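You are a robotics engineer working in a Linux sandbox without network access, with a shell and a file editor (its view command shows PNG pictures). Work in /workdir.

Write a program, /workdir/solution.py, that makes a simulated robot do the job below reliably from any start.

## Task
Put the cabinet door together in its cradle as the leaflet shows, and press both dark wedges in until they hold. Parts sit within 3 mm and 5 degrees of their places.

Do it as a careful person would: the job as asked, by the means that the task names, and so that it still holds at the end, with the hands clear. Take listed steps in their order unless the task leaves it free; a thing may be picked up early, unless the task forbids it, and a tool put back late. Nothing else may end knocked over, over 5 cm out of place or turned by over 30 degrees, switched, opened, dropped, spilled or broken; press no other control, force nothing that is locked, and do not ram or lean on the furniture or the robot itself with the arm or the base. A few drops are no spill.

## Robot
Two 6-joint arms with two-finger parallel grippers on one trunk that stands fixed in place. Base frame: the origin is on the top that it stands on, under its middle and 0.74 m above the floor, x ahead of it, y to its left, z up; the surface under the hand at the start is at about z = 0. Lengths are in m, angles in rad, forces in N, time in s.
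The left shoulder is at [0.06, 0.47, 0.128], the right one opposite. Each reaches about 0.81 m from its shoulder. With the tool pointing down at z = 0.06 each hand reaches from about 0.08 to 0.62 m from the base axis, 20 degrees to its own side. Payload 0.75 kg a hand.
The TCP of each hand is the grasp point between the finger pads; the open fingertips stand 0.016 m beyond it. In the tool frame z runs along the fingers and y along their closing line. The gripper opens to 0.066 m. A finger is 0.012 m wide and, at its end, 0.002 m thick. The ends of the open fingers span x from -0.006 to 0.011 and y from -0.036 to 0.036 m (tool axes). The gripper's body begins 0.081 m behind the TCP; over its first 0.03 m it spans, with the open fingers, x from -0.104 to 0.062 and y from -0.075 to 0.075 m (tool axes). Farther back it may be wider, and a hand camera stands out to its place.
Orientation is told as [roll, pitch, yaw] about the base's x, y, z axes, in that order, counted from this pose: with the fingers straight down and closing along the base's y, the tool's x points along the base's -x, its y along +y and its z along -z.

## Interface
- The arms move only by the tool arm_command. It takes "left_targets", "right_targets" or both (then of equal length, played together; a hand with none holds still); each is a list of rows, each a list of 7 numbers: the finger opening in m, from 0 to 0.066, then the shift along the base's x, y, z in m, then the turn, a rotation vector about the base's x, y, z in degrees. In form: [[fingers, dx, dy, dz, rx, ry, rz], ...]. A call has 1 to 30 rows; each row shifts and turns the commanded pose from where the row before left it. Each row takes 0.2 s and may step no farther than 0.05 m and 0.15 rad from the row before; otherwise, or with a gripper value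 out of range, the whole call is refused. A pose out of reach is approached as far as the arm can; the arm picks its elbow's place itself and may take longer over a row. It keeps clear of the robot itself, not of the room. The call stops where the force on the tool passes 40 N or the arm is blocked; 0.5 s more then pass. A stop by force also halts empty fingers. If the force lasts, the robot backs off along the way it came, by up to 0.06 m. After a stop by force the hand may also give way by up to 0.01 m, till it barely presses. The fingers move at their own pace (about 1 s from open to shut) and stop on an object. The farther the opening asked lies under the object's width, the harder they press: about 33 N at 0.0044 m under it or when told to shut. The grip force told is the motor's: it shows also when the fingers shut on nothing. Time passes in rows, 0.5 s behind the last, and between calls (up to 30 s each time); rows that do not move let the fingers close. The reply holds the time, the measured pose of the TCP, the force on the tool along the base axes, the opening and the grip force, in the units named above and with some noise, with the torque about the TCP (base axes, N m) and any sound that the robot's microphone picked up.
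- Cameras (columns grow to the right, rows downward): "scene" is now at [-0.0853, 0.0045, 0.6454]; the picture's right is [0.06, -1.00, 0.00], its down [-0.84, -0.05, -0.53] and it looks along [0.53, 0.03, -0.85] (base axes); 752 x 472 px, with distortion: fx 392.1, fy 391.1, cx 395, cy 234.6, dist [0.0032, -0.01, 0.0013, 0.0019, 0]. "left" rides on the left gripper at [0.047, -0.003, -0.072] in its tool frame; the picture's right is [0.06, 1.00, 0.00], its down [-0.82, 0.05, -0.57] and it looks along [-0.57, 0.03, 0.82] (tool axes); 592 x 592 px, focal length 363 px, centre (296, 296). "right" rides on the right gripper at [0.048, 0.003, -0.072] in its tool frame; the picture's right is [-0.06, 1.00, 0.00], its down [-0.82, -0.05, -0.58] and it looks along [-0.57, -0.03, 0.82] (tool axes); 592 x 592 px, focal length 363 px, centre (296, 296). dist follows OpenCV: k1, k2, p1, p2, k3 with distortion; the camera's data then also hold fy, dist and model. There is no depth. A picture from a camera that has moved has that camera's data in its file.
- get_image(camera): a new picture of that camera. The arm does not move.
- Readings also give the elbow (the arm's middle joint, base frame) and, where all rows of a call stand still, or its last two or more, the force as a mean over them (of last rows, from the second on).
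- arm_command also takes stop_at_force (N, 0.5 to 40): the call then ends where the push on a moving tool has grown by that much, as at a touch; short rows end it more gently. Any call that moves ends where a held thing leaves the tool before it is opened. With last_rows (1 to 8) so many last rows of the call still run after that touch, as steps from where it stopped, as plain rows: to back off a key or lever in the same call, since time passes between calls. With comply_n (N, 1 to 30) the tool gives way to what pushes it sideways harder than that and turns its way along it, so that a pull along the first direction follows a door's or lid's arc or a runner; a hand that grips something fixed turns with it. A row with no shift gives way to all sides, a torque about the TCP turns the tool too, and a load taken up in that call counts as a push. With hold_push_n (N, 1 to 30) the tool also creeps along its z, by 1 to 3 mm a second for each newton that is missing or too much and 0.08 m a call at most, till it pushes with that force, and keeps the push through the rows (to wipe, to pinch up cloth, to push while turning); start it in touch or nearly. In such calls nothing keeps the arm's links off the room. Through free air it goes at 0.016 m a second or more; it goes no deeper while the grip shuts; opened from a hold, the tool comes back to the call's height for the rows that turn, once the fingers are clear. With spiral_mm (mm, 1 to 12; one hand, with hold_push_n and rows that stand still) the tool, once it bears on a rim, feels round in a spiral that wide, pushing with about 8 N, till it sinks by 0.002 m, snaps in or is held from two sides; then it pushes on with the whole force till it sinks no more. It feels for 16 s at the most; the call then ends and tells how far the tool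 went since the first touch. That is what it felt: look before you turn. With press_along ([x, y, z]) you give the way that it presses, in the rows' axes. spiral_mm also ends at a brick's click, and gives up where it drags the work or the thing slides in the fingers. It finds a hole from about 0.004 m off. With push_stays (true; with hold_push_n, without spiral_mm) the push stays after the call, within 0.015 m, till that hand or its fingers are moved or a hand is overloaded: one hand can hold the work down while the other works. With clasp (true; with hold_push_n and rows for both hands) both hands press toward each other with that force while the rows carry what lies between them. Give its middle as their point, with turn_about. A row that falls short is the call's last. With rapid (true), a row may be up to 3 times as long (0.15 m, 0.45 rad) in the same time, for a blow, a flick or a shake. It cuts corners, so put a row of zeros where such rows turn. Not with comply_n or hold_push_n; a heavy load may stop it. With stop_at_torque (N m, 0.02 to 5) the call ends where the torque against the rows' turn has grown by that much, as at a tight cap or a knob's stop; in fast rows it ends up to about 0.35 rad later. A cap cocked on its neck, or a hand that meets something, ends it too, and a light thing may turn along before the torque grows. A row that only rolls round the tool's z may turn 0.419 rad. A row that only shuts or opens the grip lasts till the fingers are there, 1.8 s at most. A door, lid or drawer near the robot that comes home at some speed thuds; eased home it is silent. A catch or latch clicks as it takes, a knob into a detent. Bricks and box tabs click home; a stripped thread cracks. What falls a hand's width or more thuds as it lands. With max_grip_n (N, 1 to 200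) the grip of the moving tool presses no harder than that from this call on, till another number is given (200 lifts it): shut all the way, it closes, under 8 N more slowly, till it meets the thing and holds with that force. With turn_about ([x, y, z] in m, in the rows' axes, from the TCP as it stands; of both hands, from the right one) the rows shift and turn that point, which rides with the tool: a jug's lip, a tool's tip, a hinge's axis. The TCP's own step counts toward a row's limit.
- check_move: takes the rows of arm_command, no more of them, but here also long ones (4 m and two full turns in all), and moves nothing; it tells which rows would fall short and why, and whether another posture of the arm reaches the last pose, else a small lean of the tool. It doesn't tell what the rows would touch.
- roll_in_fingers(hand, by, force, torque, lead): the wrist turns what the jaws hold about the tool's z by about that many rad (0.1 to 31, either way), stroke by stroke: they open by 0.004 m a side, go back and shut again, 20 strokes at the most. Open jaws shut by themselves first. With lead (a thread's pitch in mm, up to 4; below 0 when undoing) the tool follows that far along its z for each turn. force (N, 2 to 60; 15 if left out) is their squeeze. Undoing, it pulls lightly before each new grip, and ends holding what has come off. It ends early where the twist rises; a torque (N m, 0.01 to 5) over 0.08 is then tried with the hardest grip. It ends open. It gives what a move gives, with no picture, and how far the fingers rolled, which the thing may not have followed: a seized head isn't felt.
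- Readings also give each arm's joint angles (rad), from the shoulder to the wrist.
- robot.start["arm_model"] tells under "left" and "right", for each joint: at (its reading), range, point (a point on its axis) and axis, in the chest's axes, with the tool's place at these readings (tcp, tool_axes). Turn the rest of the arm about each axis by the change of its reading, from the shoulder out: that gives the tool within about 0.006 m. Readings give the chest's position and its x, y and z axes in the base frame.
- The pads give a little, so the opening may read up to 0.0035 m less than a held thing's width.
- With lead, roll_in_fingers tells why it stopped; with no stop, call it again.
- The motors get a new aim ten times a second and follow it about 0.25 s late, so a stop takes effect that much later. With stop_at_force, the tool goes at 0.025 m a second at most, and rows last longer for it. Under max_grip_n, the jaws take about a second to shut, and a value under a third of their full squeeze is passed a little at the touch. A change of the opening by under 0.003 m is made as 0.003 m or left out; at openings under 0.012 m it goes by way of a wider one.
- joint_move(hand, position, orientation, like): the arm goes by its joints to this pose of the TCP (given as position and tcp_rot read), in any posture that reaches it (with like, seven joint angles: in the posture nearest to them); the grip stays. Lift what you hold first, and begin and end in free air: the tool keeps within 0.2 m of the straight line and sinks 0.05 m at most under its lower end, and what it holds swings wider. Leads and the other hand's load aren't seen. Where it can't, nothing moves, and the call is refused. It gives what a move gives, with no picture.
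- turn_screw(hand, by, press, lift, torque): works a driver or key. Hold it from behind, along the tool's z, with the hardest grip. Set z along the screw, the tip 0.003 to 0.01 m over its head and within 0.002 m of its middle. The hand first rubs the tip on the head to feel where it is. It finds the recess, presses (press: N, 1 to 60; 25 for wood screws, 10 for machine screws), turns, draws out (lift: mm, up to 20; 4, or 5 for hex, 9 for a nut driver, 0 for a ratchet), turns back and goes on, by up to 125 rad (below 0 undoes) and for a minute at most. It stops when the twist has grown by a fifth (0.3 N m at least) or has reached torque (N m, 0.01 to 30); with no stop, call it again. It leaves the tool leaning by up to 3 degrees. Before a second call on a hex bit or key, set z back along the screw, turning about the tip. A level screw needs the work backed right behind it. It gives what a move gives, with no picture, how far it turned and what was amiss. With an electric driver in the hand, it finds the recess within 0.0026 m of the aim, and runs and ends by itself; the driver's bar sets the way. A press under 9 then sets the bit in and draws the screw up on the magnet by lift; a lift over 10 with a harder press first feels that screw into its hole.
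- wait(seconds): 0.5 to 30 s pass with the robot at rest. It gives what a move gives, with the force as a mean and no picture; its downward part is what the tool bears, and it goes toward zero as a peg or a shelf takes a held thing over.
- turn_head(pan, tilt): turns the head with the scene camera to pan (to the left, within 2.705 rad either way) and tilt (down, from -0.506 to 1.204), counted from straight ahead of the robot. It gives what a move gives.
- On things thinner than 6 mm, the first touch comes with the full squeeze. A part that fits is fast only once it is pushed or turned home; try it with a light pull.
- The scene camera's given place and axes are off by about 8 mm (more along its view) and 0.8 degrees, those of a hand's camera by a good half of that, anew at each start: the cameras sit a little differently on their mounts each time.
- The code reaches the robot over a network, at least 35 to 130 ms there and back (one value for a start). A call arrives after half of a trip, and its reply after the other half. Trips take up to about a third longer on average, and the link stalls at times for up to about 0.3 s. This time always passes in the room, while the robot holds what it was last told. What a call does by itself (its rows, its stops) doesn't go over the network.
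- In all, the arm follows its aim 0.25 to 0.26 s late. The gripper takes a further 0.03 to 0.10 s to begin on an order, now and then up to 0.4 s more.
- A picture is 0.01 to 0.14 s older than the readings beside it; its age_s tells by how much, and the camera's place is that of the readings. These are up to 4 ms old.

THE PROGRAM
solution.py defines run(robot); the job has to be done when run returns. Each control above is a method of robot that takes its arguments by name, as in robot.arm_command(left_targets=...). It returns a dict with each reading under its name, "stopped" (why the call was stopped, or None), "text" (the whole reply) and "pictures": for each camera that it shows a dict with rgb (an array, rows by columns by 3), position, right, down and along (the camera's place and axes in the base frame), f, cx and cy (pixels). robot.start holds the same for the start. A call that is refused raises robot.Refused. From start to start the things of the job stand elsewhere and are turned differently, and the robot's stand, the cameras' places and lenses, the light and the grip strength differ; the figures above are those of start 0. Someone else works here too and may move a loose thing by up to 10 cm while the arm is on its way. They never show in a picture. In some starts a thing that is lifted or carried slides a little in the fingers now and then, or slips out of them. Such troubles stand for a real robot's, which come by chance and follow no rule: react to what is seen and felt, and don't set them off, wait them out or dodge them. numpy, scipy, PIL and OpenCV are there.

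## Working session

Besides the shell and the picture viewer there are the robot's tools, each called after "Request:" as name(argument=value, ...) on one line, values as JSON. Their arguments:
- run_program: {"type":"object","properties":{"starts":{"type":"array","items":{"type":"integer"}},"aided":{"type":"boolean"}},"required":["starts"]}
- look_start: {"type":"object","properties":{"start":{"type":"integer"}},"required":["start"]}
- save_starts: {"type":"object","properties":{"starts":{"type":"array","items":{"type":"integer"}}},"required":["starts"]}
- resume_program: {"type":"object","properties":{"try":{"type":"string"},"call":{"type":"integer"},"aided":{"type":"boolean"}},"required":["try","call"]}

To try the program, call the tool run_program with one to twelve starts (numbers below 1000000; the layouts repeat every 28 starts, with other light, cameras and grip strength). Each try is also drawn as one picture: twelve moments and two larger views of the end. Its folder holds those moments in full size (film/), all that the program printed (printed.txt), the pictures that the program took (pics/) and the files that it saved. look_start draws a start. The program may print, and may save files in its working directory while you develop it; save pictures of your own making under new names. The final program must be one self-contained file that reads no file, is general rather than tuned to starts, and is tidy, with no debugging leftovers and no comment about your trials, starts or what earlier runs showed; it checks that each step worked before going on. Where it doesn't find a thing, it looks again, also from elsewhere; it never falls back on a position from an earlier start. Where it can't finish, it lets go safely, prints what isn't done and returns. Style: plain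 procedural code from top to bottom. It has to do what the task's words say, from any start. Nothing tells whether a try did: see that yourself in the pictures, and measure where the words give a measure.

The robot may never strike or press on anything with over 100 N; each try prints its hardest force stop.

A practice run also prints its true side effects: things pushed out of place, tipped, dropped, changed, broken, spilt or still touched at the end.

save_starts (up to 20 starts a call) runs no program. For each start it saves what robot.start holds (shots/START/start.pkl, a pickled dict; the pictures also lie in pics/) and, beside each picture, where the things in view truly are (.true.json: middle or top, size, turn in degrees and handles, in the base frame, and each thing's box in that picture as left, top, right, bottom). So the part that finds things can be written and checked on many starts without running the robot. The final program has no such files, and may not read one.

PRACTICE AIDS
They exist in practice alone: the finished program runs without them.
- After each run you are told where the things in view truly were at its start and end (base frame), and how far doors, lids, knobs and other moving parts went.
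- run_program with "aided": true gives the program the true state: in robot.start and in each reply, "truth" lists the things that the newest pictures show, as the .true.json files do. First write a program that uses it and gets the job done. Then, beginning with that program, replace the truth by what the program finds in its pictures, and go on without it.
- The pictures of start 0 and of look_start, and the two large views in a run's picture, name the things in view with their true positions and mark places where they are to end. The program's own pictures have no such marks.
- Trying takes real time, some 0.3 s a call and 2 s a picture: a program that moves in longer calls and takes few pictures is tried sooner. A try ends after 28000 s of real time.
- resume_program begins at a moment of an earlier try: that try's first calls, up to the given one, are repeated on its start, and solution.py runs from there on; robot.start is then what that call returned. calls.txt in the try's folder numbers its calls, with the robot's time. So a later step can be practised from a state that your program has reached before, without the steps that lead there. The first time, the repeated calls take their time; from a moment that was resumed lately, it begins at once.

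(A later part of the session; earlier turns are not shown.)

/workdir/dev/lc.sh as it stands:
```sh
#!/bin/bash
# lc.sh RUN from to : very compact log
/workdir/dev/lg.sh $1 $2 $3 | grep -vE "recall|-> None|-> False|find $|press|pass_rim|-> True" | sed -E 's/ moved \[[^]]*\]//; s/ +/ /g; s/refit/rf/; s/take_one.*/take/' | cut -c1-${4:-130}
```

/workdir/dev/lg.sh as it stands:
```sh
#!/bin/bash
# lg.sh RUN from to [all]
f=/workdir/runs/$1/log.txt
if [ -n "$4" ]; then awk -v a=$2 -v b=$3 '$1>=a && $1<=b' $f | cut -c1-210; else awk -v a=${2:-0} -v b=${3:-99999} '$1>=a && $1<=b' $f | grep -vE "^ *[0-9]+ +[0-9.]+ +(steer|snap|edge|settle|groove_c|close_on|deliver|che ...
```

```bash
cd /workdir; cat src/h_carry.py
```

```text
# ---------------------------------------------------------------- choosing holds

HOVER = 0.012           # above the height at which a part begins to enter
HAND_OVER = 1.2         # its cost against that of awkward holds
HOPELESS = 6.0          # the cost of a hold that is hardly worth trying

# Per kind: its leading points; the heights above its seat at which they pass a rim, at which it is checked
# and at which it is let go; how far it is lifted at first; how far from its middle and how hard it is pushed home.
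FITS = {"rail": {"tips": [(0, 0, -RAIL_END)], "rims": (0.044, 0.035),
                 "check": 0.0, "release": 0.0, "lift": 0.065, "push": (0, 15)},
        "panel": {"tips": [(0, -0.06, -0.068), (0, 0.06, -0.068)], "rims": (0.173, 0.129, 0.009),
                  "check": 0.02, "release": 0.02, "lift": 0.065, "push": (0.015, 15)},
        "upper stile": {"tips": [(0, -PITCH, -0.0225), (0, PITCH, -0.0225)], "rims": (0.044, 0.035, 0.008),
                        "check": 0.0, "release": 0.0, "lift": 0.065, "push": (0.1, 20)},
        "wedge": {"tips": [(0, 0, -WEDGE_END)], "rims": (0.0305,),
                  "check": 0.018, "release": 0.01, "lift": 0.042, "push": (0, 30)}}
FITS["end rail"] = FITS["middle rail"] = FITS["rail"]


def lift_for(thing):
    return np.array([0, 0, FITS[thing["kind"]]["lift"]])


def seats_for(job, kind):
    """The poses in the door that are still free for this kind of part."""
    ends = [shift(y=-PITCH, z=RAIL_HEIGHT), turn(z=np.pi) @ shift(y=-PITCH, z=RAIL_HEIGHT)]
    wedge = shift(y=0.1685, z=DOOR_TOP - 0.0065)
    seats = {"rail": ends + [shift(z=RAIL_HEIGHT)], "end rail": ends, "middle rail": [shift(z=RAIL_HEIGHT)],
             "panel": [shift(y=side * PITCH / 2, z=PANEL_HEIGHT) for side in (1, -1)],
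             "upper stile": [shift(z=UPPER_HEIGHT)], "wedge": [wedge, turn(z=np.pi) @ wedge]}[kind]
    taken = [thing["seat"][:3, 3] for thing in job["things"].values() if thing["state"] == "placed"]
    return [seat for seat in (job["jig"] @ seat for seat in seats)
            if all(length(seat[:3, 3] - place) > 0.01 for place in taken)]


def cheapest(plans):
    return min(plans, key=lambda plan: plan["cost"], default=None)


def shunned(arm, tools):
    """A cost for tool poses that are like those in which this arm has failed."""
    unlike = [((tools - failed)[:, :3] ** 2).sum(1) @ [2, 2, 2, 1500] for failed in arm["failed"]]
    return 0.8 * np.exp(-np.reshape(unlike, (len(unlike), len(tools)))).sum(0)


def holds(arm, tools, openings, way, bodies):
    """Those of the tool poses that the arm can come in to, with these openings, and can carry from along way.

    Gives their numbers, their postures (backed off, at the part, half way, at the end of the way) and costs.
    """
    chains = np.stack([tools @ shift(z=-BACK_OFF), tools, shift(*way / 2) @ tools, shift(*way) @ tools], 1)
    index, joints, cost = reachable(arm, chains)
    room, openings = np.full(len(index), ROOM), np.broadcast_to(openings, len(tools))[index]
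    for stage in (1, 0, 2, 3):
        for opening in np.unique(openings):
            alive = (room > 0.001) & (openings == opening)
            if alive.any():
                room[alive] = np.minimum(room[alive], room_for(arm, joints[alive, stage], bodies, opening))
    kept = room > 0.001
    return index[kept], joints[kept], (cost + shunned(arm, tools[index]) + 90 * np.maximum(0.008 - room, 0))[kept]


def seat_holds(job, arm, name, seat, tools, widths):
    """Like holds, for putting the part into this seat; the tool poses are given in the seat's frame."""
    fit = FITS[job["things"][name]["kind"]]
    return holds(arm, seat @ shift(z=fit["release"]) @ tools, widths + SLACK,
                 seat[:3, 2] * (fit["rims"][0] + HOVER - fit["release"]), bodies_of(job, name))


def good_grasps(job, arm, name):
    """The grasps with which this arm could put the part into a free seat, with their widths and costs."""
    kind = job["things"][name]["kind"]
    tools, widths, costs = GRASPS[kind]
    good = []
    for seat in seats_for(job, kind):
        index, _, cost = seat_holds(job, arm, name, seat, tools, widths)
        good += [(flip @ tools[index], widths[index], costs[index] + cost) for flip in SYMMETRIES[kind]]
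    return [np.concatenate(part) for part in zip(*good)]


def some_of(costs, count, rng):
    """Numbers of the cheapest and of some others."""
    order = np.argsort(costs)
    return np.r_[order[:count // 3], rng.permutation(order[count // 3:])[:count - count // 3]].astype(int)


def partners(grasps, tool, width, count, rng):
    """Those of the grasps with which a second hand can take the part from this hold."""
    index = np.nonzero(grasps[0][:, :3, 2] @ tool[:3, 2] < 0.4)[0]
    index = index[some_of(grasps[2][index], count, rng)]
    tools, widths, costs = (part[index] for part in grasps)
    apart = np.zeros(len(index))
    for each in np.unique(widths):
        apart[widths == each] = hands_apart(tools[widths == each], each, tool, width)
    kept = apart > 0.002
    return tools[kept], widths[kept], (costs + 60 * np.maximum(0.012 - apart, 0))[kept]


def plan_pick(job, name, onward=True, hands=HANDS):
    """The cheapest way to pick the part up, counting the hand-overs on its way into the door, or None."""
    thing, rng = job["things"][name], job["rng"]
    good = {hand: good_grasps(job, arm, name) if onward else GRASPS[thing["kind"]] for hand, arm in job["arms"].items()}
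    plans = []
    for hand in hands:
        arm = job["arms"][hand]
        for direct, (tools, widths, costs) in ((True, good[hand]), (False, GRASPS[thing["kind"]])):
            index, joints, cost = holds(arm, thing["pose"] @ tools, widths + SLACK, lift_for(thing), bodies_of(job, name))
            cost = cost + costs[index] + rng.uniform(0, 0.05, len(index))
            for k in some_of(cost, 3 if direct else 60, rng):
                total = cost[k] + (0 if direct else HAND_OVER)
                if total > min((plan["cost"] for plan in plans), default=np.inf):
                    continue
                if not direct:
                    after = partners(good[OTHER[hand]], tools[index[k]], widths[index[k]], 200, rng)[2]
                    total += after.min(initial=3 * HAND_OVER)
                plans.append({"cost": total, "arm": arm, "grasp": tools[index[k]], "width": widths[index[k]],
                              "joints": joints[k]})
    return cheapest(plans)


def plan_tweeze(job, name):
    """How to take a wedge out of a tight place with the very fingertips, at any slant that there is room for."""
    thing, rng, count = job["things"][name], job["rng"], 5000
    bodies, plans = bodies_of(job, name), []
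    for (axis, width), slack in itertools.product(enumerate((WEDGE_THICKNESS, 0.009, 2 * WEDGE_END)), (0.008, 0.013)):
        lines = np.outer(rng.choice([-1, 1], count), np.eye(3)[axis])
        ways = (rng.normal(size=(count, 3)) * 0.6 - thing["pose"][2, :3]) * (lines == 0)
        ways /= np.linalg.norm(ways, axis=1)[:, None]
        depth, along = rng.uniform(-0.0005, 0.004, count), rng.uniform(-0.016, 0.019, count) * (axis < 2)
        square = pose(np.stack([np.cross(lines, ways), lines, ways], 2), depth[:, None] * ways + np.outer(along, (0, 0, 1)))
        slant = rng.normal(size=(count, 3)) * [1, 0, 1] * 0.002 / width
        grasps = square @ pose(Rotation.from_rotvec(slant).as_matrix()) @ shift(*-FINGERTIP)
        tools, balls = thing["pose"] @ grasps, hand_balls(width + slack)
        placed = placed_balls(tools[:, :3, :3], tools[:, :3, 3], balls)
        room = np.minimum(gaps_to(bodies, placed, balls[:, 3]) + 0.001,
                          gaps_to([(SHAPES["wedge"], thing["pose"])], placed, balls[:, 3]))
        costs = (-600 * np.minimum(room, 0.004) - 300 * depth + 20 * np.abs(along)
                 + 1.5 * np.linalg.norm(slant, axis=1) + 2 * tools[:, 2, 2])
        kept = np.nonzero((room > 0.0015) & ((placed[..., 2] - balls[:, 3]).min(1) > 0.001))[0]
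        for arm in job["arms"].values():
            index, joints, cost = holds(arm, tools[kept], width + slack, lift_for(thing), bodies)
            plans += [{"cost": costs[k] + extra, "arm": arm, "width": width, "opening": width + slack, "joints": chain,
                       "grasp": shift(*-0.0015 * thing["pose"][2, :3]) @ grasps[k], "hold": square[k] @ shift(*-FINGERTIP)}
                      for k, chain, extra in zip(kept[index], joints, cost)]
    return cheapest(plans)


def midair(job, arm, count):
    """Poses for the held part out in the open, with the arm's postures there and backed off, and their costs."""
    frames = pose(Rotation.from_quat(job["rng"].normal(size=(count, 4))).as_matrix(),
                  job["rng"].uniform((0.12, -0.15, 0.26), (0.4, 0.15, 0.44), (count, 3)))
    tools = frames @ inverse(arm["grip"])
    index, joints, cost = reachable(arm, np.stack([tools, tools @ shift(z=-BACK_OFF)], 1))
    return frames[index], joints, cost + 0.15 * np.abs(joints[:, 0] - arm["joints"]) @ LEVERS


def plan_hand_over(job, giver, grasps):
    """Where the other hand can take the held part with one of these grasps, or None."""
    taker, rng = job["arms"][OTHER[giver["hand"]]], job["rng"]
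    tools, widths, costs = partners(grasps, inverse(giver["grip"]), giver["width"], 600, rng)
    if not len(tools):
        return None
    costs = costs + shunned(taker, tools)
    frames, joints, cost = midair(job, giver, 12000)
    grasp = np.argsort(costs)[(rng.random(len(frames)) ** 2 * len(tools)).astype(int)]
    takes = frames @ tools[grasp]
    index, other_joints, other_cost = reachable(taker, np.stack([takes @ shift(z=-BACK_OFF), takes], 1))
    bodies, load = bodies_of(job, giver["held"]), load_of(job, giver)
    for k in np.argsort(cost[index] + other_cost + costs[grasp[index]])[:150]:
        giving, taking = joints[index[k]], other_joints[k]
        if (room_for(giver, giving, bodies + arm_bodies(taker, taking[1])[3:], OPEN, load).min() > ROOM
                and room_for(taker, taking, bodies + arm_bodies(giver, giving[0])[3:], OPEN).min() > ROOM):
            return {"giving": giving[0], "joints": taking, "grasp": tools[grasp[index[k]]],
                    "width": widths[grasp[index[k]]], "arm": taker}
    return None


# ---------------------------------------------------------------- taking parts

def widest(arm, joints, width, bodies):
    """An opening that leaves room both round a part of this width and to the bodies."""
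    openings = np.minimum(width + np.array([0.024, 0.018, 0.014, 0.01]), OPEN)
    rooms = [min(room_for(arm, joints, bodies, opening).min(), (opening - width) / 2) for opening in openings]
    return openings[int(np.argmax(np.round(rooms, 3)))]


def back_off(job, arm):
    steer(job, arm, tool_of(arm) @ shift(z=-BACK_OFF))


def close_on(job, name, plan):
    """Goes in from the backed-off pose and shuts the fingers on the part; backs off again if that fails."""
    arm, opening = plan["arm"], plan["arm"]["opening"]
    goal = job["things"][name]["pose"] @ plan["grasp"]
    settle(job, arm, goal @ shift(z=-0.03), tries=1)
    for back in (0.02, 0.01, 0):
        steer(job, arm, goal @ shift(z=-back))
        if length(difference(goal @ shift(z=-back), tool_of(arm))[:3]) > 0.006:
            break
    else:
        if settle(job, arm, goal, tries=3) < 0.004:
            set_fingers(job, arm, 0)
            call(job, "wait", seconds=0.5)
            if max(plan["width"] - 0.0045, 0.003) < arm["width"] < max(plan["width"] + 0.0015, WEDGE_HEAD):
                return
            set_fingers(job, arm, opening)
    back_off(job, arm)
    raise RuntimeError(f"the fingers did not get hold of the {job['things'][name]['kind']}")


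def feel_taper(arm):
    """Sets right how a wedge lies in the hand by the fingers' opening, which is wide only across its head."""
    at_head, across = apply(inverse(arm["grip"]), PINCH)[2] > 0, abs(arm["grip"][1, 1]) > 0.7
    wide = WEDGE_THICKNESS < arm["width"] < WEDGE_HEAD
    if wide and not at_head:
        arm["grip"] = arm["grip"] @ turn(x=np.pi)
    if wide != across and (wide or at_head):
        arm["grip"] = arm["grip"] @ turn(z=np.pi / 2)


def let_go(job, arm):
    """Gives up the hold on a part that the hand can get no farther with."""
    name, arm["held"] = arm["held"], None
    job["things"][name].update(state="lost", tumbled=True)
    set_fingers(job, arm, arm["width"] + 0.016)
    back_off(job, arm)
    lose(job, name)


def check_unmoved(thing, before, grasp, leeway=1):
    change = difference(thing["pose"] @ grasp, before @ grasp) / leeway
    if length(change[:3]) > 0.01 or length(change[3:]) > 0.15:
        raise RuntimeError(f"the {thing['kind']} has shifted")


def pick(job, name, plan):
    arm, thing = plan["arm"], job["things"][name]
    thing["misses"] += 1
    arm["failed"].append(thing["pose"] @ plan["grasp"])
    set_fingers(job, arm, plan.get("opening") or widest(arm, plan["joints"][:2], plan["width"], bodies_of(job, name)))
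    travel(job, arm, plan["joints"][0])
    before = thing["pose"]
    if refit(job, name, singly(job, "scene", arm["hand"]), spread_of(0.002, 0.015)) < 1:
        lose(job, name)
    check_unmoved(thing, before, plan["grasp"])
    close_on(job, name, plan)
    arm.update(held=name, grip=inverse(plan.get("hold", plan["grasp"])))
    arm["failed"].pop()
    thing.update(state="held", misses=0, tries=0)
    if thing["kind"] == "wedge":
        feel_taper(arm)
    try:
        steer(job, arm, shift(*lift_for(thing)) @ tool_of(arm))
    except RuntimeError:
        if arm["held"]:
            let_go(job, arm)
        raise
    measure_held(job, arm, *singly(job, "scene", arm["hand"]))


def hand_over(job, giver, plan):
    taker, name = plan["arm"], giver["held"]
    park(job, taker)
    travel(job, giver, plan["giving"])
    set_fingers(job, taker, plan["width"] + 0.016)
    planned = job["things"][name]["pose"]
    measure_held(job, giver, *singly(job, giver["hand"], "scene"))
    check_unmoved(job["things"][name], planned, plan["grasp"])
    travel(job, taker, plan["joints"][0])
    measure_held(job, giver, *singly(job, taker["hand"]))
    taker["failed"].append(plan["grasp"])
    close_on(job, name, plan)
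    taker["failed"].pop()
    giver["held"] = None
    taker.update(held=name, grip=inverse(plan["grasp"]))
    if job["things"][name]["kind"] == "wedge":
        feel_taper(taker)
    set_fingers(job, giver, giver["width"] + 0.012)
    back_off(job, giver)
    measure_held(job, taker, *singly(job, "scene", taker["hand"]))
    park(job, giver)


def door_to_come(job, kind):
    """The parts that will stand in the cradle by the time that this kind of part is wanted."""
    kinds = ("rail", "panel") if kind == "upper stile" else ("rail",)
    return [(SHAPES[each], seat) for each in kinds for seat in seats_for(job, each)]


def room_round(job, name, frames, margin):
    """For each of these poses of a part, its distance from the other things and the door to come, less the margin."""
< truncated lines 292-295 >
... 3] + margin)


def prospect(job, name, frame):
    """What it would cost to take the part on to the door from this pose."""
    moved = {**job, "things": {**job["things"], name: {**job["things"][name], "pose": frame}}}
    plan = plan_pick(moved, name) or plan_scoop(moved, name)
    return min(plan["cost"], HOPELESS) if plan else HOPELESS


def set_down(job, arm):
    """Lays the held part on a free spot of the table, where it can be taken again beside the growing door.

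    Where the hold allows no pose in which the part would rest, it is let go as low as can be.
    """
    name, rng, count = arm["held"], job["rng"], 12000
    thing = job["things"][name]
    shape = SHAPES[thing["kind"]]
    rests = np.array([pose()] if thing["kind"] == "upper stile" else
                     [turn(*way * np.pi / 2) for way in np.vstack([np.eye(3)[:2], -np.eye(3)[:2]])])
    frames = rests[rng.integers(len(rests), size=count)]
    tilted = rng.random(count) < 0.4
    tilts = Rotation.from_rotvec(rng.normal(size=(count, 3)) * 0.4 * tilted[:, None]).as_matrix()
    frames[:, :3, :3] = about(2, rng.uniform(-np.pi, np.pi, count)) @ tilts @ frames[:, :3, :3]
    frames[:, :2, 3] = rng.uniform((0.05, -0.3), (0.55, 0.4), (count, 2))
    drop = rng.choice([0, 0, 0, 0, 0.004, 0.008, 0.014, 0.025], count)
    frames[:, 2, 3] = drop - (frames[:, 2, :3] @ np.vstack(shape["solids"]).T).min(1)
    room = room_round(job, name, frames, 0.012)
    frames, tilted, drop, room = (part[room > 0] for part in (frames, tilted, drop, room))
    index, joints, cost = holds(arm, frames @ inverse(arm["grip"]), arm["width"] + 2 * SLACK,
                                lift_for(thing), bodies_of(job, name) + door_to_come(job, thing["kind"]))
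    if not len(index):
        raise RuntimeError(f"there is no free spot for the {thing['kind']}")
    cost = (cost - 30 * room[index] + 0.5 * np.abs(joints[:, 1] - arm["joints"]) @ LEVERS
            + tilted[index] * (8 + 50 * frames[index, 2, 3]) + 700 * drop[index])
    best = min(some_of(cost, 12 if thing["kind"] == "wedge" else 6, rng),
               key=lambda k: 0.5 * cost[k] + prospect(job, name, frames[index[k]]))
    frame, joints, falls = frames[index[best]], joints[best], tilted[index[best]] or drop[index[best]] > 0
    park(job, job["arms"][OTHER[arm["hand"]]])
    travel(job, arm, joints[-1])
    settle(job, arm, shift(z=0.008) @ frame @ inverse(arm["grip"]), tries=1)
    steer(job, arm, shift(z=-0.003) @ frame @ inverse(arm["grip"]))
    arm["held"] = None
    thing.update(state="loose", pose=frame, moves=thing["moves"] + 1, tumbled=thing["tumbled"] or falls)
    set_fingers(job, arm, widest(arm, joints[:2], arm["width"], bodies_of(job, name)))
    back_off(job, arm)
    if falls or refit(job, name, singly(job, arm["hand"], "scene"), spread_of(0.002, 0.015)) < 1:
        lose(job, name)


# ---------------------------------------------------------------- telling which way round a part is

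def read_taper(job, name):
    """Looks closely at a fallen wedge, at one face after another, to tell its head from its tip."""
    thing = job["things"][name]
    guesses = thing["pose"] @ np.array([turn(x=flip) @ turn(z=roll) for flip in (0, np.pi) for roll in (0, np.pi / 2)])
    place, merits, views = thing["pose"][:3, 3], np.zeros(4), []
    for attempt in range(5):
        def facing(view, joints):
            return 2 * abs(unit(view["pose"][:3, 3] - place) @ thing["pose"][:3, attempt % 2])

        for hand in sorted(HANDS, key=lambda hand: length(SHOULDER[hand] - place)):
            park(job, job["arms"][OTHER[hand]])
            seen = look_at(job, job["arms"][hand], skin_of(thing), (0.13, 0.2 + 0.04 * attempt), facing, [name])
            if seen:
                break
        views += seen
        for k, frame in enumerate(guesses if seen else ()):
            for doubt in (spread_of(0.003, 0.06), spread_of(0.001, 0.03)):
                found = fit_body(seen, SHAPES["wedge"], bodies_of(job, name), frame, doubt, job["rng"])
                frame = found["pose"]
            merits[k] += found["support"] + found["worth"]
        if len(views) > 1 and np.diff(np.sort(merits))[-1] > 0.15:
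            break
    thing.update(pose=guesses[merits.argmax()], tumbled=False)
    if refit(job, name, [views], spread_of(0.002, 0.05)) < 1:
        lose(job, name)


def edge_points(kind, side):
    """Rows of points across one edge of a rail or stile: its two rims, and between them where a groove would be."""
    runs = np.linspace(-0.052, 0.052, 21)
    if kind == "upper stile":
        runs = np.sign(runs + 0.001) * (0.025 + 2 * np.abs(runs))
    points = np.array([[(x, side * 0.0225, run) for x in (-0.007, -0.0025, 0, 0.0025, 0.007)] for run in runs])
    return points[..., [0, 2, 1]] if kind == "upper stile" else points


def show_edge(job, arm, points):
    """Turns this edge of the held part to the scene camera, and gives the picture."""
    frames, joints, cost = midair(job, arm, 12000)
    sights = np.einsum("nij,ni->nj", frames[:, :3, :3], job["scene"][0][:3, 3] - frames[:, :3, 3])
    far = np.linalg.norm(sights, axis=1)
    sights /= far[:, None]
    facing = sights @ unit(points.mean((0, 1)))
    cost = cost + 4 * far + 3 * np.abs(np.abs(sights[:, 0]) - 0.45) + 9 * np.maximum(0.6 - facing, 0)
    best = np.argsort(cost)[:250]
    best = best[room_for(arm, joints[best, 0], obstacles_for(job, arm), arm["width"], load_of(job, arm)) > ROOM]
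    if not len(best):
        raise RuntimeError("the part can't be turned to the camera")
    for k in best:
        view = {**job["scene lens"], "pose": job["scene"][0], "robot": arm_bodies(arm, joints[k, 0])}
        shown = showing(view, apply(frames[k], points).reshape(-1, 3), []).reshape(-1, 5).all(1)
        cost[k] += 10 * max(0.55 - shown.mean(), 0)
    travel(job, arm, joints[best[cost[best].argmin()], 0])
    views = pictures(job, "scene")
    measure_held(job, arm, views)
    return views[0]


def groove_contrast(job, name, view, points):
    """How much the middle of this edge differs in brightness from its rims."""
    points = apply(job["things"][name]["pose"], points.reshape(-1, 3))
    shown = showing(view, points, bodies_of(job, name)).reshape(-1, 5).all(1)
    light = np.log(colours_at(view, project(view, points)[0]).mean(1) + 4).reshape(-1, 5)[shown]
    if len(light) < 5:
        return None
    light = np.median(light - light[:, [0, 4]].mean(1, keepdims=True), 0)
    return np.abs(light[1:4]).max() - abs(light[0])


def read_grooves(job, arm):
    """Finds out which edges of the held part have a groove: that tells the rails apart, and a stile's underside."""
    name = arm["held"]
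    thing, grooved = job["things"][name], {}
    for side in (1, -1):
        points = edge_points(thing["kind"], side)
        for _ in range(4):
            contrast = groove_contrast(job, name, show_edge(job, arm, points), points)
            if contrast is not None and not 0.12 < contrast < 0.3:
                grooved[side] = contrast >= 0.3
                break
    stile, both = thing["kind"] == "upper stile", all(grooved.values())
    kind = "upper stile" if stile else "middle rail" if both else "end rail"
    if len(grooved) < 2 or not any(grooved.values()) or (stile and both) or not seats_for(job, kind):
        raise RuntimeError(f"the {thing['kind']}'s grooves can't be made out")
    if not grooved[-1 if stile else 1]:
        arm["grip"] = arm["grip"] @ (turn(y=np.pi) if stile else turn(z=np.pi))
    thing.update(kind=kind, pose=tool_of(arm) @ arm["grip"], tumbled=False)


# ---------------------------------------------------------------- working with the fingertips

def pointing(leans):
    """Tool poses with the fingertips at the origin, pointing down but for these leans about the tool's x and y."""
    return np.array([turn(x=np.pi) @ turn(z=roll) @ turn(*lean) @ shift(*-FINGERTIP)
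                     for roll in np.radians(np.arange(0, 360, 15)) for lean in leans])


STEEP = pointing([(0, lean) for lean in (0, 0.2, -0.2, 0.4, -0.4)])
SLANTED = pointing(list(itertools.product((0, 0.4, -0.4), (0, 0.3, -0.3, 0.6, -0.6, 0.9, -0.9))))


def touches(job, name, spot, way, stances):
    """The ways to set the shut fingertips on this spot of a part, and to move them along way."""
    tools, plans = spot @ stances, []
    for hand, arm in job["arms"].items():
        index, joints, cost = holds(arm, tools, 0.004, way, bodies_of(job, name))
        cost = cost + 4 * (1 + tools[index, :3, 2] @ spot[:3, 2]) + length(SHOULDER[hand] - spot[:3, 3])
        plans += [{"cost": cost[k], "arm": arm, "tool": stances[index[k]], "joints": joints[k], "way": way}
                  for k in range(len(index))]
    return plans


def feel_down(job, arm, touch, deepest):
    """Lowers the fingertips in short steps, from just above this tool pose, until they bear on something."""
    settle(job, arm, shift(z=0.005) @ touch, [FINGERTIP], (1, 1, 0.3))
    for _ in range(12):
        before = apply(tool_of(arm), FINGERTIP)[2]
        sunk = apply(touch, FINGERTIP)[2] - before
        steer(job, arm, shift(z=-sunk - 0.005) @ touch)
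        if before - apply(tool_of(arm), FINGERTIP)[2] < 0.001 or sunk > deepest:
            return


def plan_drag(job, name, share):
    """How to draw a lying part toward more room, by a spot this share of the way from its middle to its end; or None."""
    thing = job["things"][name]
    place, shape = thing["pose"][:3, 3], SHAPES[thing["kind"]]
    above = apply(thing["pose"], share * shape["high"] * (shape["high"] == shape["high"].max())) + [0, 0, 1]
    hull = solid_of([np.vstack(shape["solids"])], WOOD)
    spot = shift(*above - [0, 0, cast([(hull, thing["pose"])], above, np.array([[0, 0, -1.0]]))[0][0]])
    ways = np.array([(far * np.cos(angle), far * np.sin(angle), 0)
                     for angle in np.arange(16) * np.pi / 8 for far in (0.04, 0.09, 0.15)])
    room = np.array([room_round(job, name, np.array([shift(*way * share) @ thing["pose"] for way in ways]),
                                0.02 * (share == 1)) for share in np.linspace(0, 1, 7)])
    costs = (-60 * room[-1] + 4 * np.linalg.norm((place + ways - job["jig"][:3, 3]) * [1, 0.6, 0], axis=1)
             + job["rng"].uniform(0, 0.3 * thing["moves"], len(ways)))
    free = (room[1:-1].min(0) > np.minimum(room[0], 0.005) - 0.002) & (room[-1] > -0.02) & on_table(place + ways, 0.08)
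    plans = []
    for k in np.argsort(costs):
        plan = free[k] and len(plans) < 14 and cheapest(touches(job, name, spot, ways[k], SLANTED))
        if plan:
            cost = plan["cost"] + 0.5 * costs[k] + prospect(job, name, shift(*ways[k]) @ thing["pose"])
            plans.append({**plan, "cost": cost, "tool": spot @ plan["tool"]})
    return cheapest(plans)


def drag(job, name):
    """Draws a lying part along the table with the fingertips."""
    thing = job["things"][name]
    thing["moves"] += 1
    shares = job["rng"].permutation([0, -0.65, 0.65]) if thing["moves"] > 2 else (0, -0.65, 0.65)
    plan = next(filter(None, (plan_drag(job, name, share) for share in shares)), None)
    if not plan:
        thing.update(state="lost", tumbled=True)
        raise RuntimeError(f"the {thing['kind']} lies where the fingers can't take it")
    arm, touch = plan["arm"], plan["tool"]
    set_fingers(job, arm, 0)
    travel(job, arm, plan["joints"][0])
    try:
        feel_down(job, arm, touch, 0.006)
        steer(job, arm, shift(*plan["way"]) @ shift(z=-0.003) @ tool_of(arm))
    finally:
        thing["pose"] = shift(*plan["way"]) @ thing["pose"]
        steer(job, arm, shift(z=BACK_OFF) @ tool_of(arm))
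    park(job, arm)
    thing.update(state="lost", misses=0)


def plan_scoop(job, name):
    """How to get one finger under the rim of a fallen panel, which is too wide for the jaws; or None."""
    if job["things"][name]["kind"] != "panel":
        return None
    frame = job["things"][name]["pose"]
    up = np.array([np.copysign(1, frame[2, 0]), 0, 0])
    options = []
    for inward, half in (((0, 0, 1), 0.068), ((0, 0, -1), 0.068), ((0, 1, 0), 0.0605), ((0, -1, 0), 0.0605)):
        for roll, pitch, depth, opening in itertools.product(
                (1, -1), np.radians((0, 10, 20, 29, 33)), (0.008, 0.014, 0.025, 0.045), (0.035, OPEN)):
            rim = pose(np.array([np.cross(roll * up, inward), roll * up, inward]).T, -half * np.array(inward))
            grasp = rim @ shift(*[0, 0, depth] - FINGERTIP)
            under = rim @ turn(x=roll * pitch) @ shift(*[0, roll * (opening / 2 - 0.0006), depth] - FINGERTIP)
            outside = shift(*np.multiply(inward, -depth - 0.015)) @ under
            raised = under @ shift(y=roll * max(2 * half * np.sin(pitch) - opening / 2, 0))
            chain = frame @ np.array([shift(*0.035 * up) @ outside, outside, under, raised])
            options.append({"tools": np.array([*chain, shift(z=0.065) @ chain[-1]]), "opening": opening, "grasp": grasp,
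                            "cost": pitch - 40 * depth + 0.5 * abs(inward[1])})
    plans = []
    for arm in job["arms"].values():
        for index, joints, cost in zip(*reachable(arm, np.array([option["tools"] for option in options]))):
            option = options[index]
            room = room_for(arm, joints, bodies_of(job, name), option["opening"], floor=-0.003).min()
            if room > 0.002:
                cost += option["cost"] + shunned(arm, option["tools"][2:3])[0]
                plans.append({**option, "arm": arm, "joints": joints, "cost": cost})
    return cheapest(plans)


def scoop(job, name, plan):
    """Slides the lower finger under the panel's rim, tips the panel up with it and shuts the jaws."""
    arm, thing = plan["arm"], job["things"][name]
    thing["misses"] += 1
    arm["failed"].append(plan["tools"][2])
    set_fingers(job, arm, plan["opening"])
    travel(job, arm, plan["joints"][0])
    before = thing["pose"]
    if refit(job, name, singly(job, "scene", arm["hand"]), spread_of(0.002, 0.015)) < 1:
        lose(job, name)
    check_unmoved(thing, before, plan["grasp"])
    above, outside, under, raised, lifted = thing["pose"] @ inverse(before) @ plan["tools"]
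    if min(apply(outside, FINGERTIP + [0, side * plan["opening"] / 2, 0])[2] for side in (1, -1)) < 0.007:
        feel_down(job, arm, outside, 0.008)
        under, raised = shift(z=tool_of(arm)[2, 3] - outside[2, 3] - 0.001) @ np.array([under, raised])
    else:
        settle(job, arm, outside)
    steer(job, arm, under)
    steer(job, arm, under @ shift(z=0.002))
    steer(job, arm, raised)
    set_fingers(job, arm, 0)
    call(job, "wait", seconds=0.5)
    if arm["width"] < 0.004:
        set_fingers(job, arm, plan["opening"])
        back_off(job, arm)
        lose(job, name)
    arm["failed"].pop()
    arm.update(held=name, grip=inverse(plan["grasp"]))
    thing.update(state="held", misses=0, tries=0)
    steer(job, arm, lifted)
    measure_held(job, arm, *singly(job, arm["hand"], "scene"))
```

```bash
cd /workdir; export OMP_NUM_THREADS=1 OPENBLAS_NUM_THREADS=1; python3 dev/ov.py 027_start159 all 937 942 963 | tail -3
```

```text
(no output)
```

View /workdir/v/a.png

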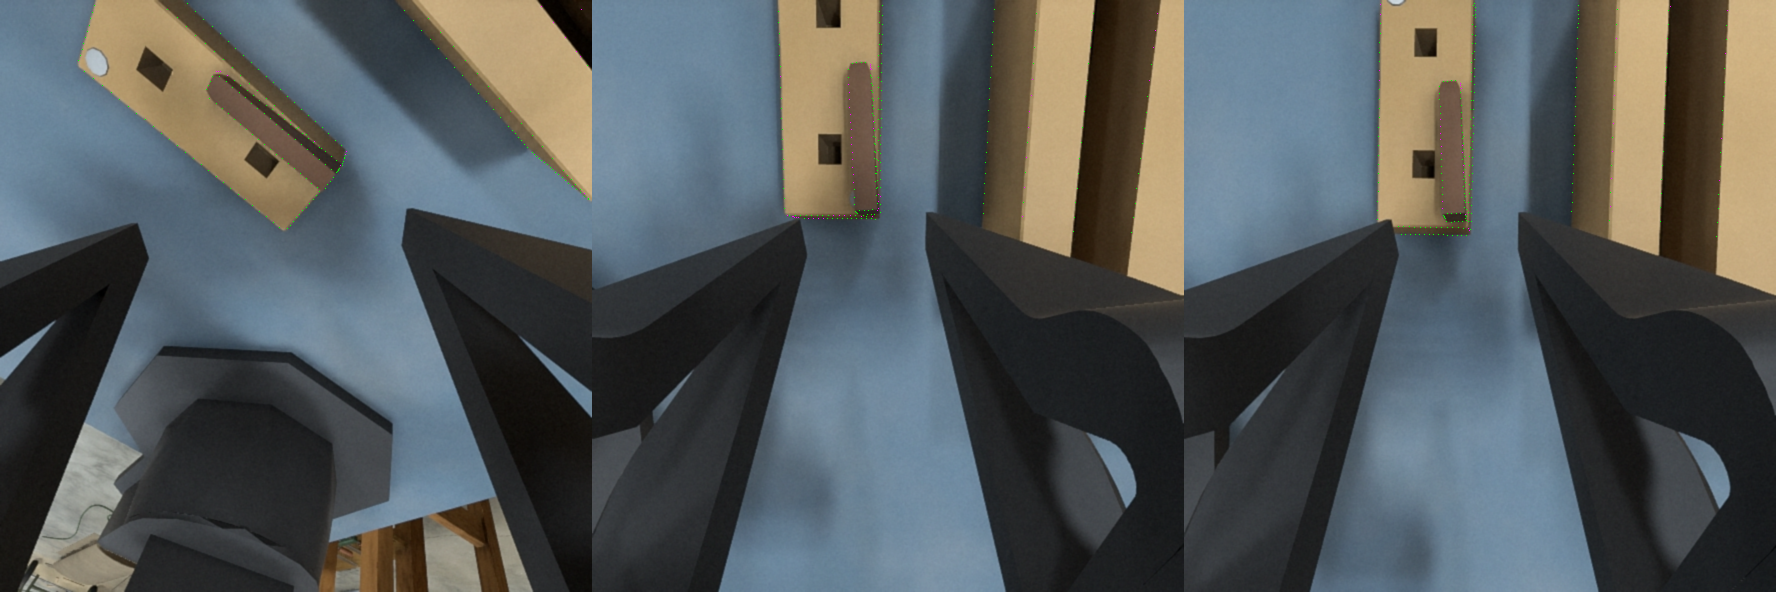

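```bash
cd /workdir; grep -n "TROUBLE\|TEST DROP\|PLAN" runs/027_start164/log.txt | cut -c1-150; dev/lc.sh 027_start164 540 830 150
```

```text
1:   0    0.0  PLAN {np.str_('rail 2'): 3.449378713518754, np.str_('panel 1'): 10.684521291259747}
75:  77  113.4   TEST DROP
77:  78  114.4  TROUBLE test drop
249: 273  324.4  TROUBLE the rail has shifted
392: 420  481.8    TEST DROP
394: 421  483.1  TROUBLE test drop
512: 545  609.9  TROUBLE the panel slipped out of the hand
553: 589  658.7  TROUBLE the panel slipped out of the hand
601: 633  719.6  TROUBLE the panel slipped out of the hand
629: 669  760.8  TROUBLE the panel is not where it was
653: 700  796.9  TROUBLE the panel is not where it was
545 STOPPED arm_command stopped in row 6 (right hand): the held thing left the tool; the commanded pose is now the measured one
545 TROUBLE the panel slipped out of the hand
562 find panel
562 -> score 1.05 s0.84 w0.36 n306 [ 536.56 -394.37 7.51]
564 take
564 scoop panel 1 right clx ap[0. 0. 1.] pin[ 0 -2 -69] cost 0.2 open 0.066
569 rf panel 1 1 568:s0.72 w0.34 n54 569:s0.73 w0.29 n83 seat [278.2 -246.2 -108.2|-51.1 79.0 51.4]
569 feel_down 
578 -> [ 509.34 -456.57 28.99]
587 rf panel 1 1 586:s0.91 w0.61 n51 587:s0.90 w0.34 n55 seat [283.4 -226.4 -26.0|-69.3 107.7 36.4]
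587 hand_over to left clx ap[ 0. -0.5 -0.9] pin[ 0 -10 28]
589 STOPPED joint_move stopped (right hand): the held thing left the tool; the commanded pose is now the measured one
589 TEXT heard: thud
589 TROUBLE the panel slipped out of the hand
603 find panel
603 -> score 1.04 s0.65 w0.33 n263 [ 401.14 -219.96 27.84]
603 find upper stile
603 -> score 0.78 s0.52 w0.24 n66 [371.21 475.34 80.96]
607 find upper stile
607 -> score 0.67 s0.34 w0.18 n253 [ 367.99 -120.35 52.9 ]
613 find upper stile
613 -> score 0.69 s0.85 w0.68 n138 [ 378.34 -120.63 9.28]
615 take
615 scoop panel 1 right clx ap[ 0. 0. -1.] pin[ 0 -2 69] cost 0.1 open 0.035
621 rf panel 1 1 620:s0.85 w0.43 n36 621:s0.85 w0.32 n76 seat [140.8 -73.8 -87.6|59.9 74.8 -60.1]
633 STOPPED arm_command stopped in row 5 (right hand): the held thing left the tool; the commanded pose is now the measured one
633 TROUBLE the panel slipped out of the hand
648 find panel
648 -> score 0.99 s0.82 w0.33 n270 [ 392.36 -192.31 27.86]
650 take
650 scoop panel 1 right clx ap[ 0. 0. -1.] pin[ 0 2 69] cost 0.1 open 0.035
656 rf panel 1 1 655:s0.79 w0.44 n36 656:s0.84 w0.26 n90 seat [132.2 -45.9 -88.0|59.0 75.4 -58.9]
669 TROUBLE the panel is not where it was
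684 find panel
684 -> score 0.96 s0.81 w0.32 n228 [ 388.02 -173.27 27.86]
686 take
686 scoop panel 1 right clx ap[ 0. 0. -1.] pin[ 0 -2 69] cost 0.1 open 0.066
691 rf panel 1 1 690:s0.83 w0.46 n33 691:s0.90 w0.34 n101 seat [126.9 -26.6 -88.0|59.1 75.3 -59.1]
700 TROUBLE the panel is not where it was
714 find panel
714 -> score 0.95 s0.84 w0.37 n299 [ 383.41 -151.99 27.97]
716 take
716 scoop panel 1 right clx ap[ 0. 0. -1.] pin[ 0 2 69] cost 0.3 open 0.066
721 rf panel 1 1 720:s0.85 w0.47 n37 721:s0.85 w0.28 n81 seat [122.7 -5.3 -88.2|59.0 75.4 -59.1]
736 rf panel 1 1 735:s0.73 w0.55 n72 736:s0.88 w0.37 n53 seat [113.9 15.0 -4.7|38.4 50.1 -68.4]
736 hand_over to left clx ap[-0. -0.5 0.9] pin[ 0 -10 -28]
743 rf panel 1 1 742:s0.87 w0.65 n43 743:s0.88 w0.38 n108 seat [-83.0 63.7 254.7|21.9 69.7 -65.3]
751 rf panel 1 1 751:s0.75 w0.60 n50 seat [-84.3 64.0 253.1|21.5 69.4 -65.3]
760 -> width 0.0156
765 rf panel 1 1 764:s0.89 w0.37 n91 765:s0.77 w0.63 n10 seat [-83.7 64.1 252.9|22.0 69.9 -65.6]
766 put panel 1 left seat [262.49 4.3 116. ] cost 0.2
779 rf panel 1 1 777:s0.72 w0.52 n80 775:s0.89 w0.45 n219 seat [0.3 1.2 183.7|0.4 0.4 0.1]
784 rf panel 1 1 783:s0.89 w0.44 n215 seat [-0.1 0.8 176.4|-0.2 -0.0 -0.3]
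789 rf panel 1 1 788:s0.85 w0.43 n179 seat [1.0 -1.3 166.5|0.9 0.8 0.2]
795 wiggle 123.7
796 -> [127.95 126.88]
799 rf panel 1 1 798:s0.78 w0.40 n154 seat [-1.2 0.1 128.2|1.4 -0.5 0.4]
808 rf panel 1 1 807:s0.83 w0.42 n165 seat [0.8 0.5 131.8|-0.1 0.1 0.2]
810 wiggle 124.9
811 -> [125.56 125.99]
814 rf panel 1 1 813:s0.79 w0.41 n163 seat [0.5 0.4 125.9|0.0 0.0 0.0]
829 rf panel 1 1 828:s0.70 w0.37 n61 seat [0.8 -1.5 20.6|-0.2 -0.0 0.4]
```

```bash
cd /workdir; dev/lg.sh 027_start154 100 115 a | cut -c1-190; dev/lg.sh 027_start154 322 352 a| cut -c1-190;  dev/lg.sh 027_start154 390 420 a| cut -c1-190
```

```text
 100  142.1  recall rail 3
 100  142.1   -> False
 100  142.1  find 
 100  142.1   find rail
 100  142.1    -> score 1.05 s0.86 w0.61 n324 [ 74.21 -40.08  10.01]
 100  142.1   -> None
 102  145.5  snap scene s0.93 n247 [0.0 0.0 -0.0|-0.0 -0.0 -0.0] 
 102  145.5  take_one ['rail 1', 'rail 2', 'rail 3']
 102  145.5   pick rail 3 right cly ap[ 0.7  0.  -0.7] pin[-4  0  0] cost 0.6
 109  159.5    snap scene s0.93 n65 [-0.1 -0.0 -0.0|-0.0 0.0 0.0] 
 110  159.5    snap right s0.00 n0 [0.0 0.0 0.0|0.0 0.0 0.0] UNFIT
 110  159.5    refit rail 3 1 109:s0.85 w0.63 n75 110:s0.56 w0.38 n96 moved [-0.6 -0.0 -0.3|-0.1 -0.4 -0.0] [ 73.65 -40.13   9.73]
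 110  159.5    close_on 
 110  159.5     settle 
 111  161.7      steer r [-11.2 -8.8 -9.9|-0.7 -0.3 0.1] miss [2.3 0.8 -2.1|-0.1 0.1 -0.1] F [ 1.  5. -1.]
 112  162.9      edge [[2.3, 0.8, -2.1]] -> [[2.6, 0.3, -2.4]] F [ 1.  4. -1.]
 112  162.9      -> 3.5
 113  163.7     TEXT right hand out of reach, approached as far as the arm can: row 1 (row 1: the arm would meet the robot's body; short by 0.005 m and 0.017 rad)
 113  163.7     steer r [-8.5 -4.2 -4.7|0.2 0.1 0.0] miss [8.4 4.3 4.6|-0.1 -0.1 -0.0] F [ 2.  4. -2.]
 114  165.3     steer r [26.3 17.7 31.9|0.0 0.0 0.0] miss [10.4 3.9 6.4|-0.5 -0.2 -0.1] F [-1. -5. -0.]
 114  165.3  TROUBLE the fingers did not get hold of the rail
 323  419.4  snap scene s0.94 n235 [0.0 0.0 -0.0|-0.0 -0.0 0.0] 
 323  419.4  take_one ['rail 3']
 323  419.4   pick rail 3 left cly ap[ 1.   0.  -0.3] pin[-4  0 16] cost 0.6
 330  429.6    snap scene s0.92 n166 [0.0 0.0 -0.0|0.0 -0.0 -0.0] 
 331  429.6    snap left s0.00 n0 [0.0 0.0 0.0|0.0 0.0 0.0] UNFIT
 331  429.6    refit rail 3 1 330:s0.88 w0.68 n46 331:s0.80 w0.53 n111 moved [0.9 0.2 -0.5|0.3 -0.4 0.1] [ 74.55 -39.95   9.27]
 331  429.6    close_on 
 331  429.6     settle 
 332  431.4      steer l [-1.1 0.3 -20.7|1.3 -0.5 0.5] miss [0.9 0.9 0.7|0.0 -0.3 0.1] F [ 1. -1.  1.]
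 333  432.4      edge [[0.9, 0.8, 0.7]] -> [[-1.0, -0.4, -0.3]] F [ 0. -1.  1.]
 333  432.4      -> 1.1
 334  433.2     TEXT left hand out of reach, approached as far as the arm can: row 1 (row 1: the arm would meet the robot's body; short by 0.01 m and 0.017 rad)
 334  433.2     steer l [-1.1 -1.0 -9.4|0.3 -0.2 0.0] miss [1.0 1.1 9.2|-0.2 0.2 -0.0] F [ 1. -0.  1.]
 335  434.9     steer l [9.5 6.2 43.6|0.0 0.0 0.0] miss [1.9 1.3 5.6|0.4 -0.1 -0.3] F [ 0. -1. -1.]
 335  434.9  TROUBLE the fingers did not get hold of the rail
 340  440.4  snap scene s0.95 n235 [-0.0 0.0 -0.0|-0.0 0.0 0.0] 
 340  440.4  take_one ['rail 3']
 340  440.4   pick rail 3 right cly ap[ 1.   0.  -0.3] pin[-4  0 16] cost 0.6
 346  449.9    snap scene s0.96 n89 [-0.0 -0.0 -0.0|-0.0 0.0 0.0] 
 347  449.9    snap right s0.86 n18 [0.0 0.0 0.1|-0.0 -0.0 0.0] UNFIT
 347  449.9    refit rail 3 1 346:s0.86 w0.67 n47 347:s0.77 w0.46 n106 moved [0.0 -0.2 -0.4|-0.0 0.1 -0.1] [ 74.56 -40.17   8.87]
 347  449.9    close_on 
 347  449.9     settle 
 348  451.8      steer r [-3.4 -4.1 -20.8|-0.9 0.1 -0.3] miss [0.4 -0.2 0.3|-0.1 -0.2 0.0] F [0. 0. 1.]
 349  452.8      edge [[0.4, -0.2, 0.3]] -> [[0.4, -0.6, -0.5]] F [-1.  0.  1.]
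 349  452.8      -> 0.9
 350  453.6     TEXT right hand out of reach, approached as far as the arm can: row 1 (row 1: the arm would meet the robot's body; short by 0.01 m and 0.017 rad)
 350  453.6     steer r [-2.5 -0.8 -9.2|0.1 0.2 -0.0] miss [2.4 0.7 9.0|-0.2 -0.2 0.0] F [0. 0. 1.]
 351  455.3     steer r [9.2 6.2 43.6|0.0 0.0 0.0] miss [4.1 0.1 6.2|-0.8 -0.4 -0.3] F [ 0.  0. -1.]
 351  455.3  TROUBLE the fingers did not get hold of the rail
 396  532.0    snap scene s0.93 n183 [-0.0 0.0 0.0|-0.0 0.0 0.0] 
 397  532.0    snap left s0.00 n0 [0.0 0.0 0.0|0.0 0.0 0.0] UNFIT
 397  532.0    refit rail 3 1 396:s0.84 w0.64 n72 397:s0.47 w0.37 n95 moved [-0.2 -0.4 -0.2|-0.0 0.0 0.1] [ 72.22 -45.65   9.66]
 397  532.0    close_on 
 397  532.0     settle 
 398  534.2      steer l [-9.5 -6.3 -9.3|0.2 -0.1 0.1] miss [-1.2 0.5 -0.4|0.2 0.2 -0.1] F [-1.  2.  1.]
 399  535.2      edge [[-1.2, 0.6, -0.4]] -> [[-0.3, -0.9, 0.2]] F [-1.  4.  0.]
 399  535.2      -> 0.9
 400  536.0     steer l [-5.7 -3.0 -7.2|0.0 0.0 0.1] miss [0.4 -1.1 1.3|-0.4 0.2 0.2] F [-1.  2.  1.]
 401  536.9     TEXT left hand out of reach, approached as far as the arm can: row 1 (row 1: the arm would meet the robot's body; short by 0.003 m and 0.0 rad)
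 401  536.9     steer l [-6.4 -2.8 -8.3|0.4 -0.2 -0.2] miss [4.7 2.2 6.7|-0.4 0.2 0.1] F [-0.  2.  1.]
 402  538.5     steer l [26.8 17.9 31.5|0.0 0.0 0.0] miss [5.8 3.8 4.8|0.2 0.3 0.2] F [ 2. -3. -2.]
 402  538.5  TROUBLE the fingers did not get hold of the rail
 407  544.2  snap scene s0.94 n235 [0.0 0.0 -0.0|0.0 -0.0 -0.0] 
 407  544.2  take_one ['rail 3']
 407  544.2   pick rail 3 left cly ap[ 0.9  0.  -0.5] pin[-4  0 48] cost 1.0
 414  554.6    snap scene s0.93 n174 [-0.0 0.0 0.0|0.0 -0.0 0.0] 
 415  554.6    snap left s0.00 n0 [0.0 0.0 0.0|0.0 0.0 0.0] UNFIT
 415  554.6    refit rail 3 1 414:s0.85 w0.65 n85 415:s0.78 w0.55 n101 moved [0.3 0.7 0.3|0.2 -0.5 -0.1] [ 72.53 -44.98   9.94]
 415  554.6    close_on 
 415  554.6     settle 
 416  556.2      steer l [-5.1 -5.8 -14.0|0.3 -0.4 0.4] miss [-0.1 0.1 -0.8|0.1 0.1 0.1] F [-1.  2.  0.]
 417  557.3      edge [[-0.1, 0.1, -0.8]] -> [[0.4, -2.3, 1.3]] F [ 0.  1. -1.]
 417  557.3      -> 2.7
 418  558.3     steer l [-4.6 -0.5 -10.0|0.2 -0.1 -0.2] miss [0.2 -0.3 1.3|-0.2 0.0 0.0] F [ 0. -0.  0.]
 419  559.3     steer l [-4.4 -2.4 -9.9|0.2 -0.0 -0.0] miss [-0.8 0.6 -1.2|0.2 0.1 -0.1] F [0. 0. 1.]
 420  560.2     steer l [-3.4 -3.4 -7.5|-0.2 -0.1 0.1] miss [-0.2 -1.4 1.7|-0.4 -0.2 0.1] F [-0.  3. -0.]
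 420  560.2     settle 
```

```bash
cd /workdir; export OMP_NUM_THREADS=1 OPENBLAS_NUM_THREADS=1; grep -n -B1 -A3 "POLE =\|\"pole\"\|\"head\"" src/c_shapes.py src/d_see.py | cut -c1-220; grep -h "would meet\|out of reach" runs/02[2-7]*/log.txt | sed -E 's/.*\(row [0-9]+: //; s/;.*//' | sort | uniq -c; grep  "would meet" runs/02[2-7]*/log.txt | awk '{print $1,$2}' | awk -F: '{a[$1]=a[$1]" "$2} END{for(k in a) print k,a[k]}' | sort
```

```text
src/c_shapes.py-131-        "arm base": solid_of([drum(112, 0, 12), drum(62, 0, 150), box(-230, 0, -60, 60, 0, 70)], ROBOT),
src/c_shapes.py:132:        "pole": solid_of([drum(50, 0, 45), block(35, 30, 45, 130),
src/c_shapes.py-133-                          np.vstack([block(22, 20, 130, 130), box(-170, -120, -20, 20, 420, 420)])], ROBOT),
src/c_shapes.py:134:        "head": solid_of([box(-200, -40, -80, 80, 440, 720)], ROBOT),
src/c_shapes.py-135-    }
src/c_shapes.py-136-
src/c_shapes.py-137-
--
src/c_shapes.py-145-         "wedge 1": ("wedge block", (0, 0.022, 0.028)), "wedge 2": ("wedge block", (0, -0.022, 0.028))}
src/c_shapes.py:146:POLE = [(SHAPES["pole"], pose())]
src/c_shapes.py-147-
src/c_shapes.py-148-
src/c_shapes.py-149-def base_of(arm):
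      1 joint 1 at its end (1 is at the shoulder)
      2 the arm is stretched
      5 the arm would meet the other arm
     12 the arm would meet the robot's body
runs/023_start120/log.txt   111  112  333  335  351  352
runs/025_start137/log.txt   967  968  969 1081 1273.3 1082 1274.2
runs/026_start148/log.txt  1042 1164.5
runs/027_start154/log.txt   113  334  350  401
runs/027_start163/log.txt   194
```

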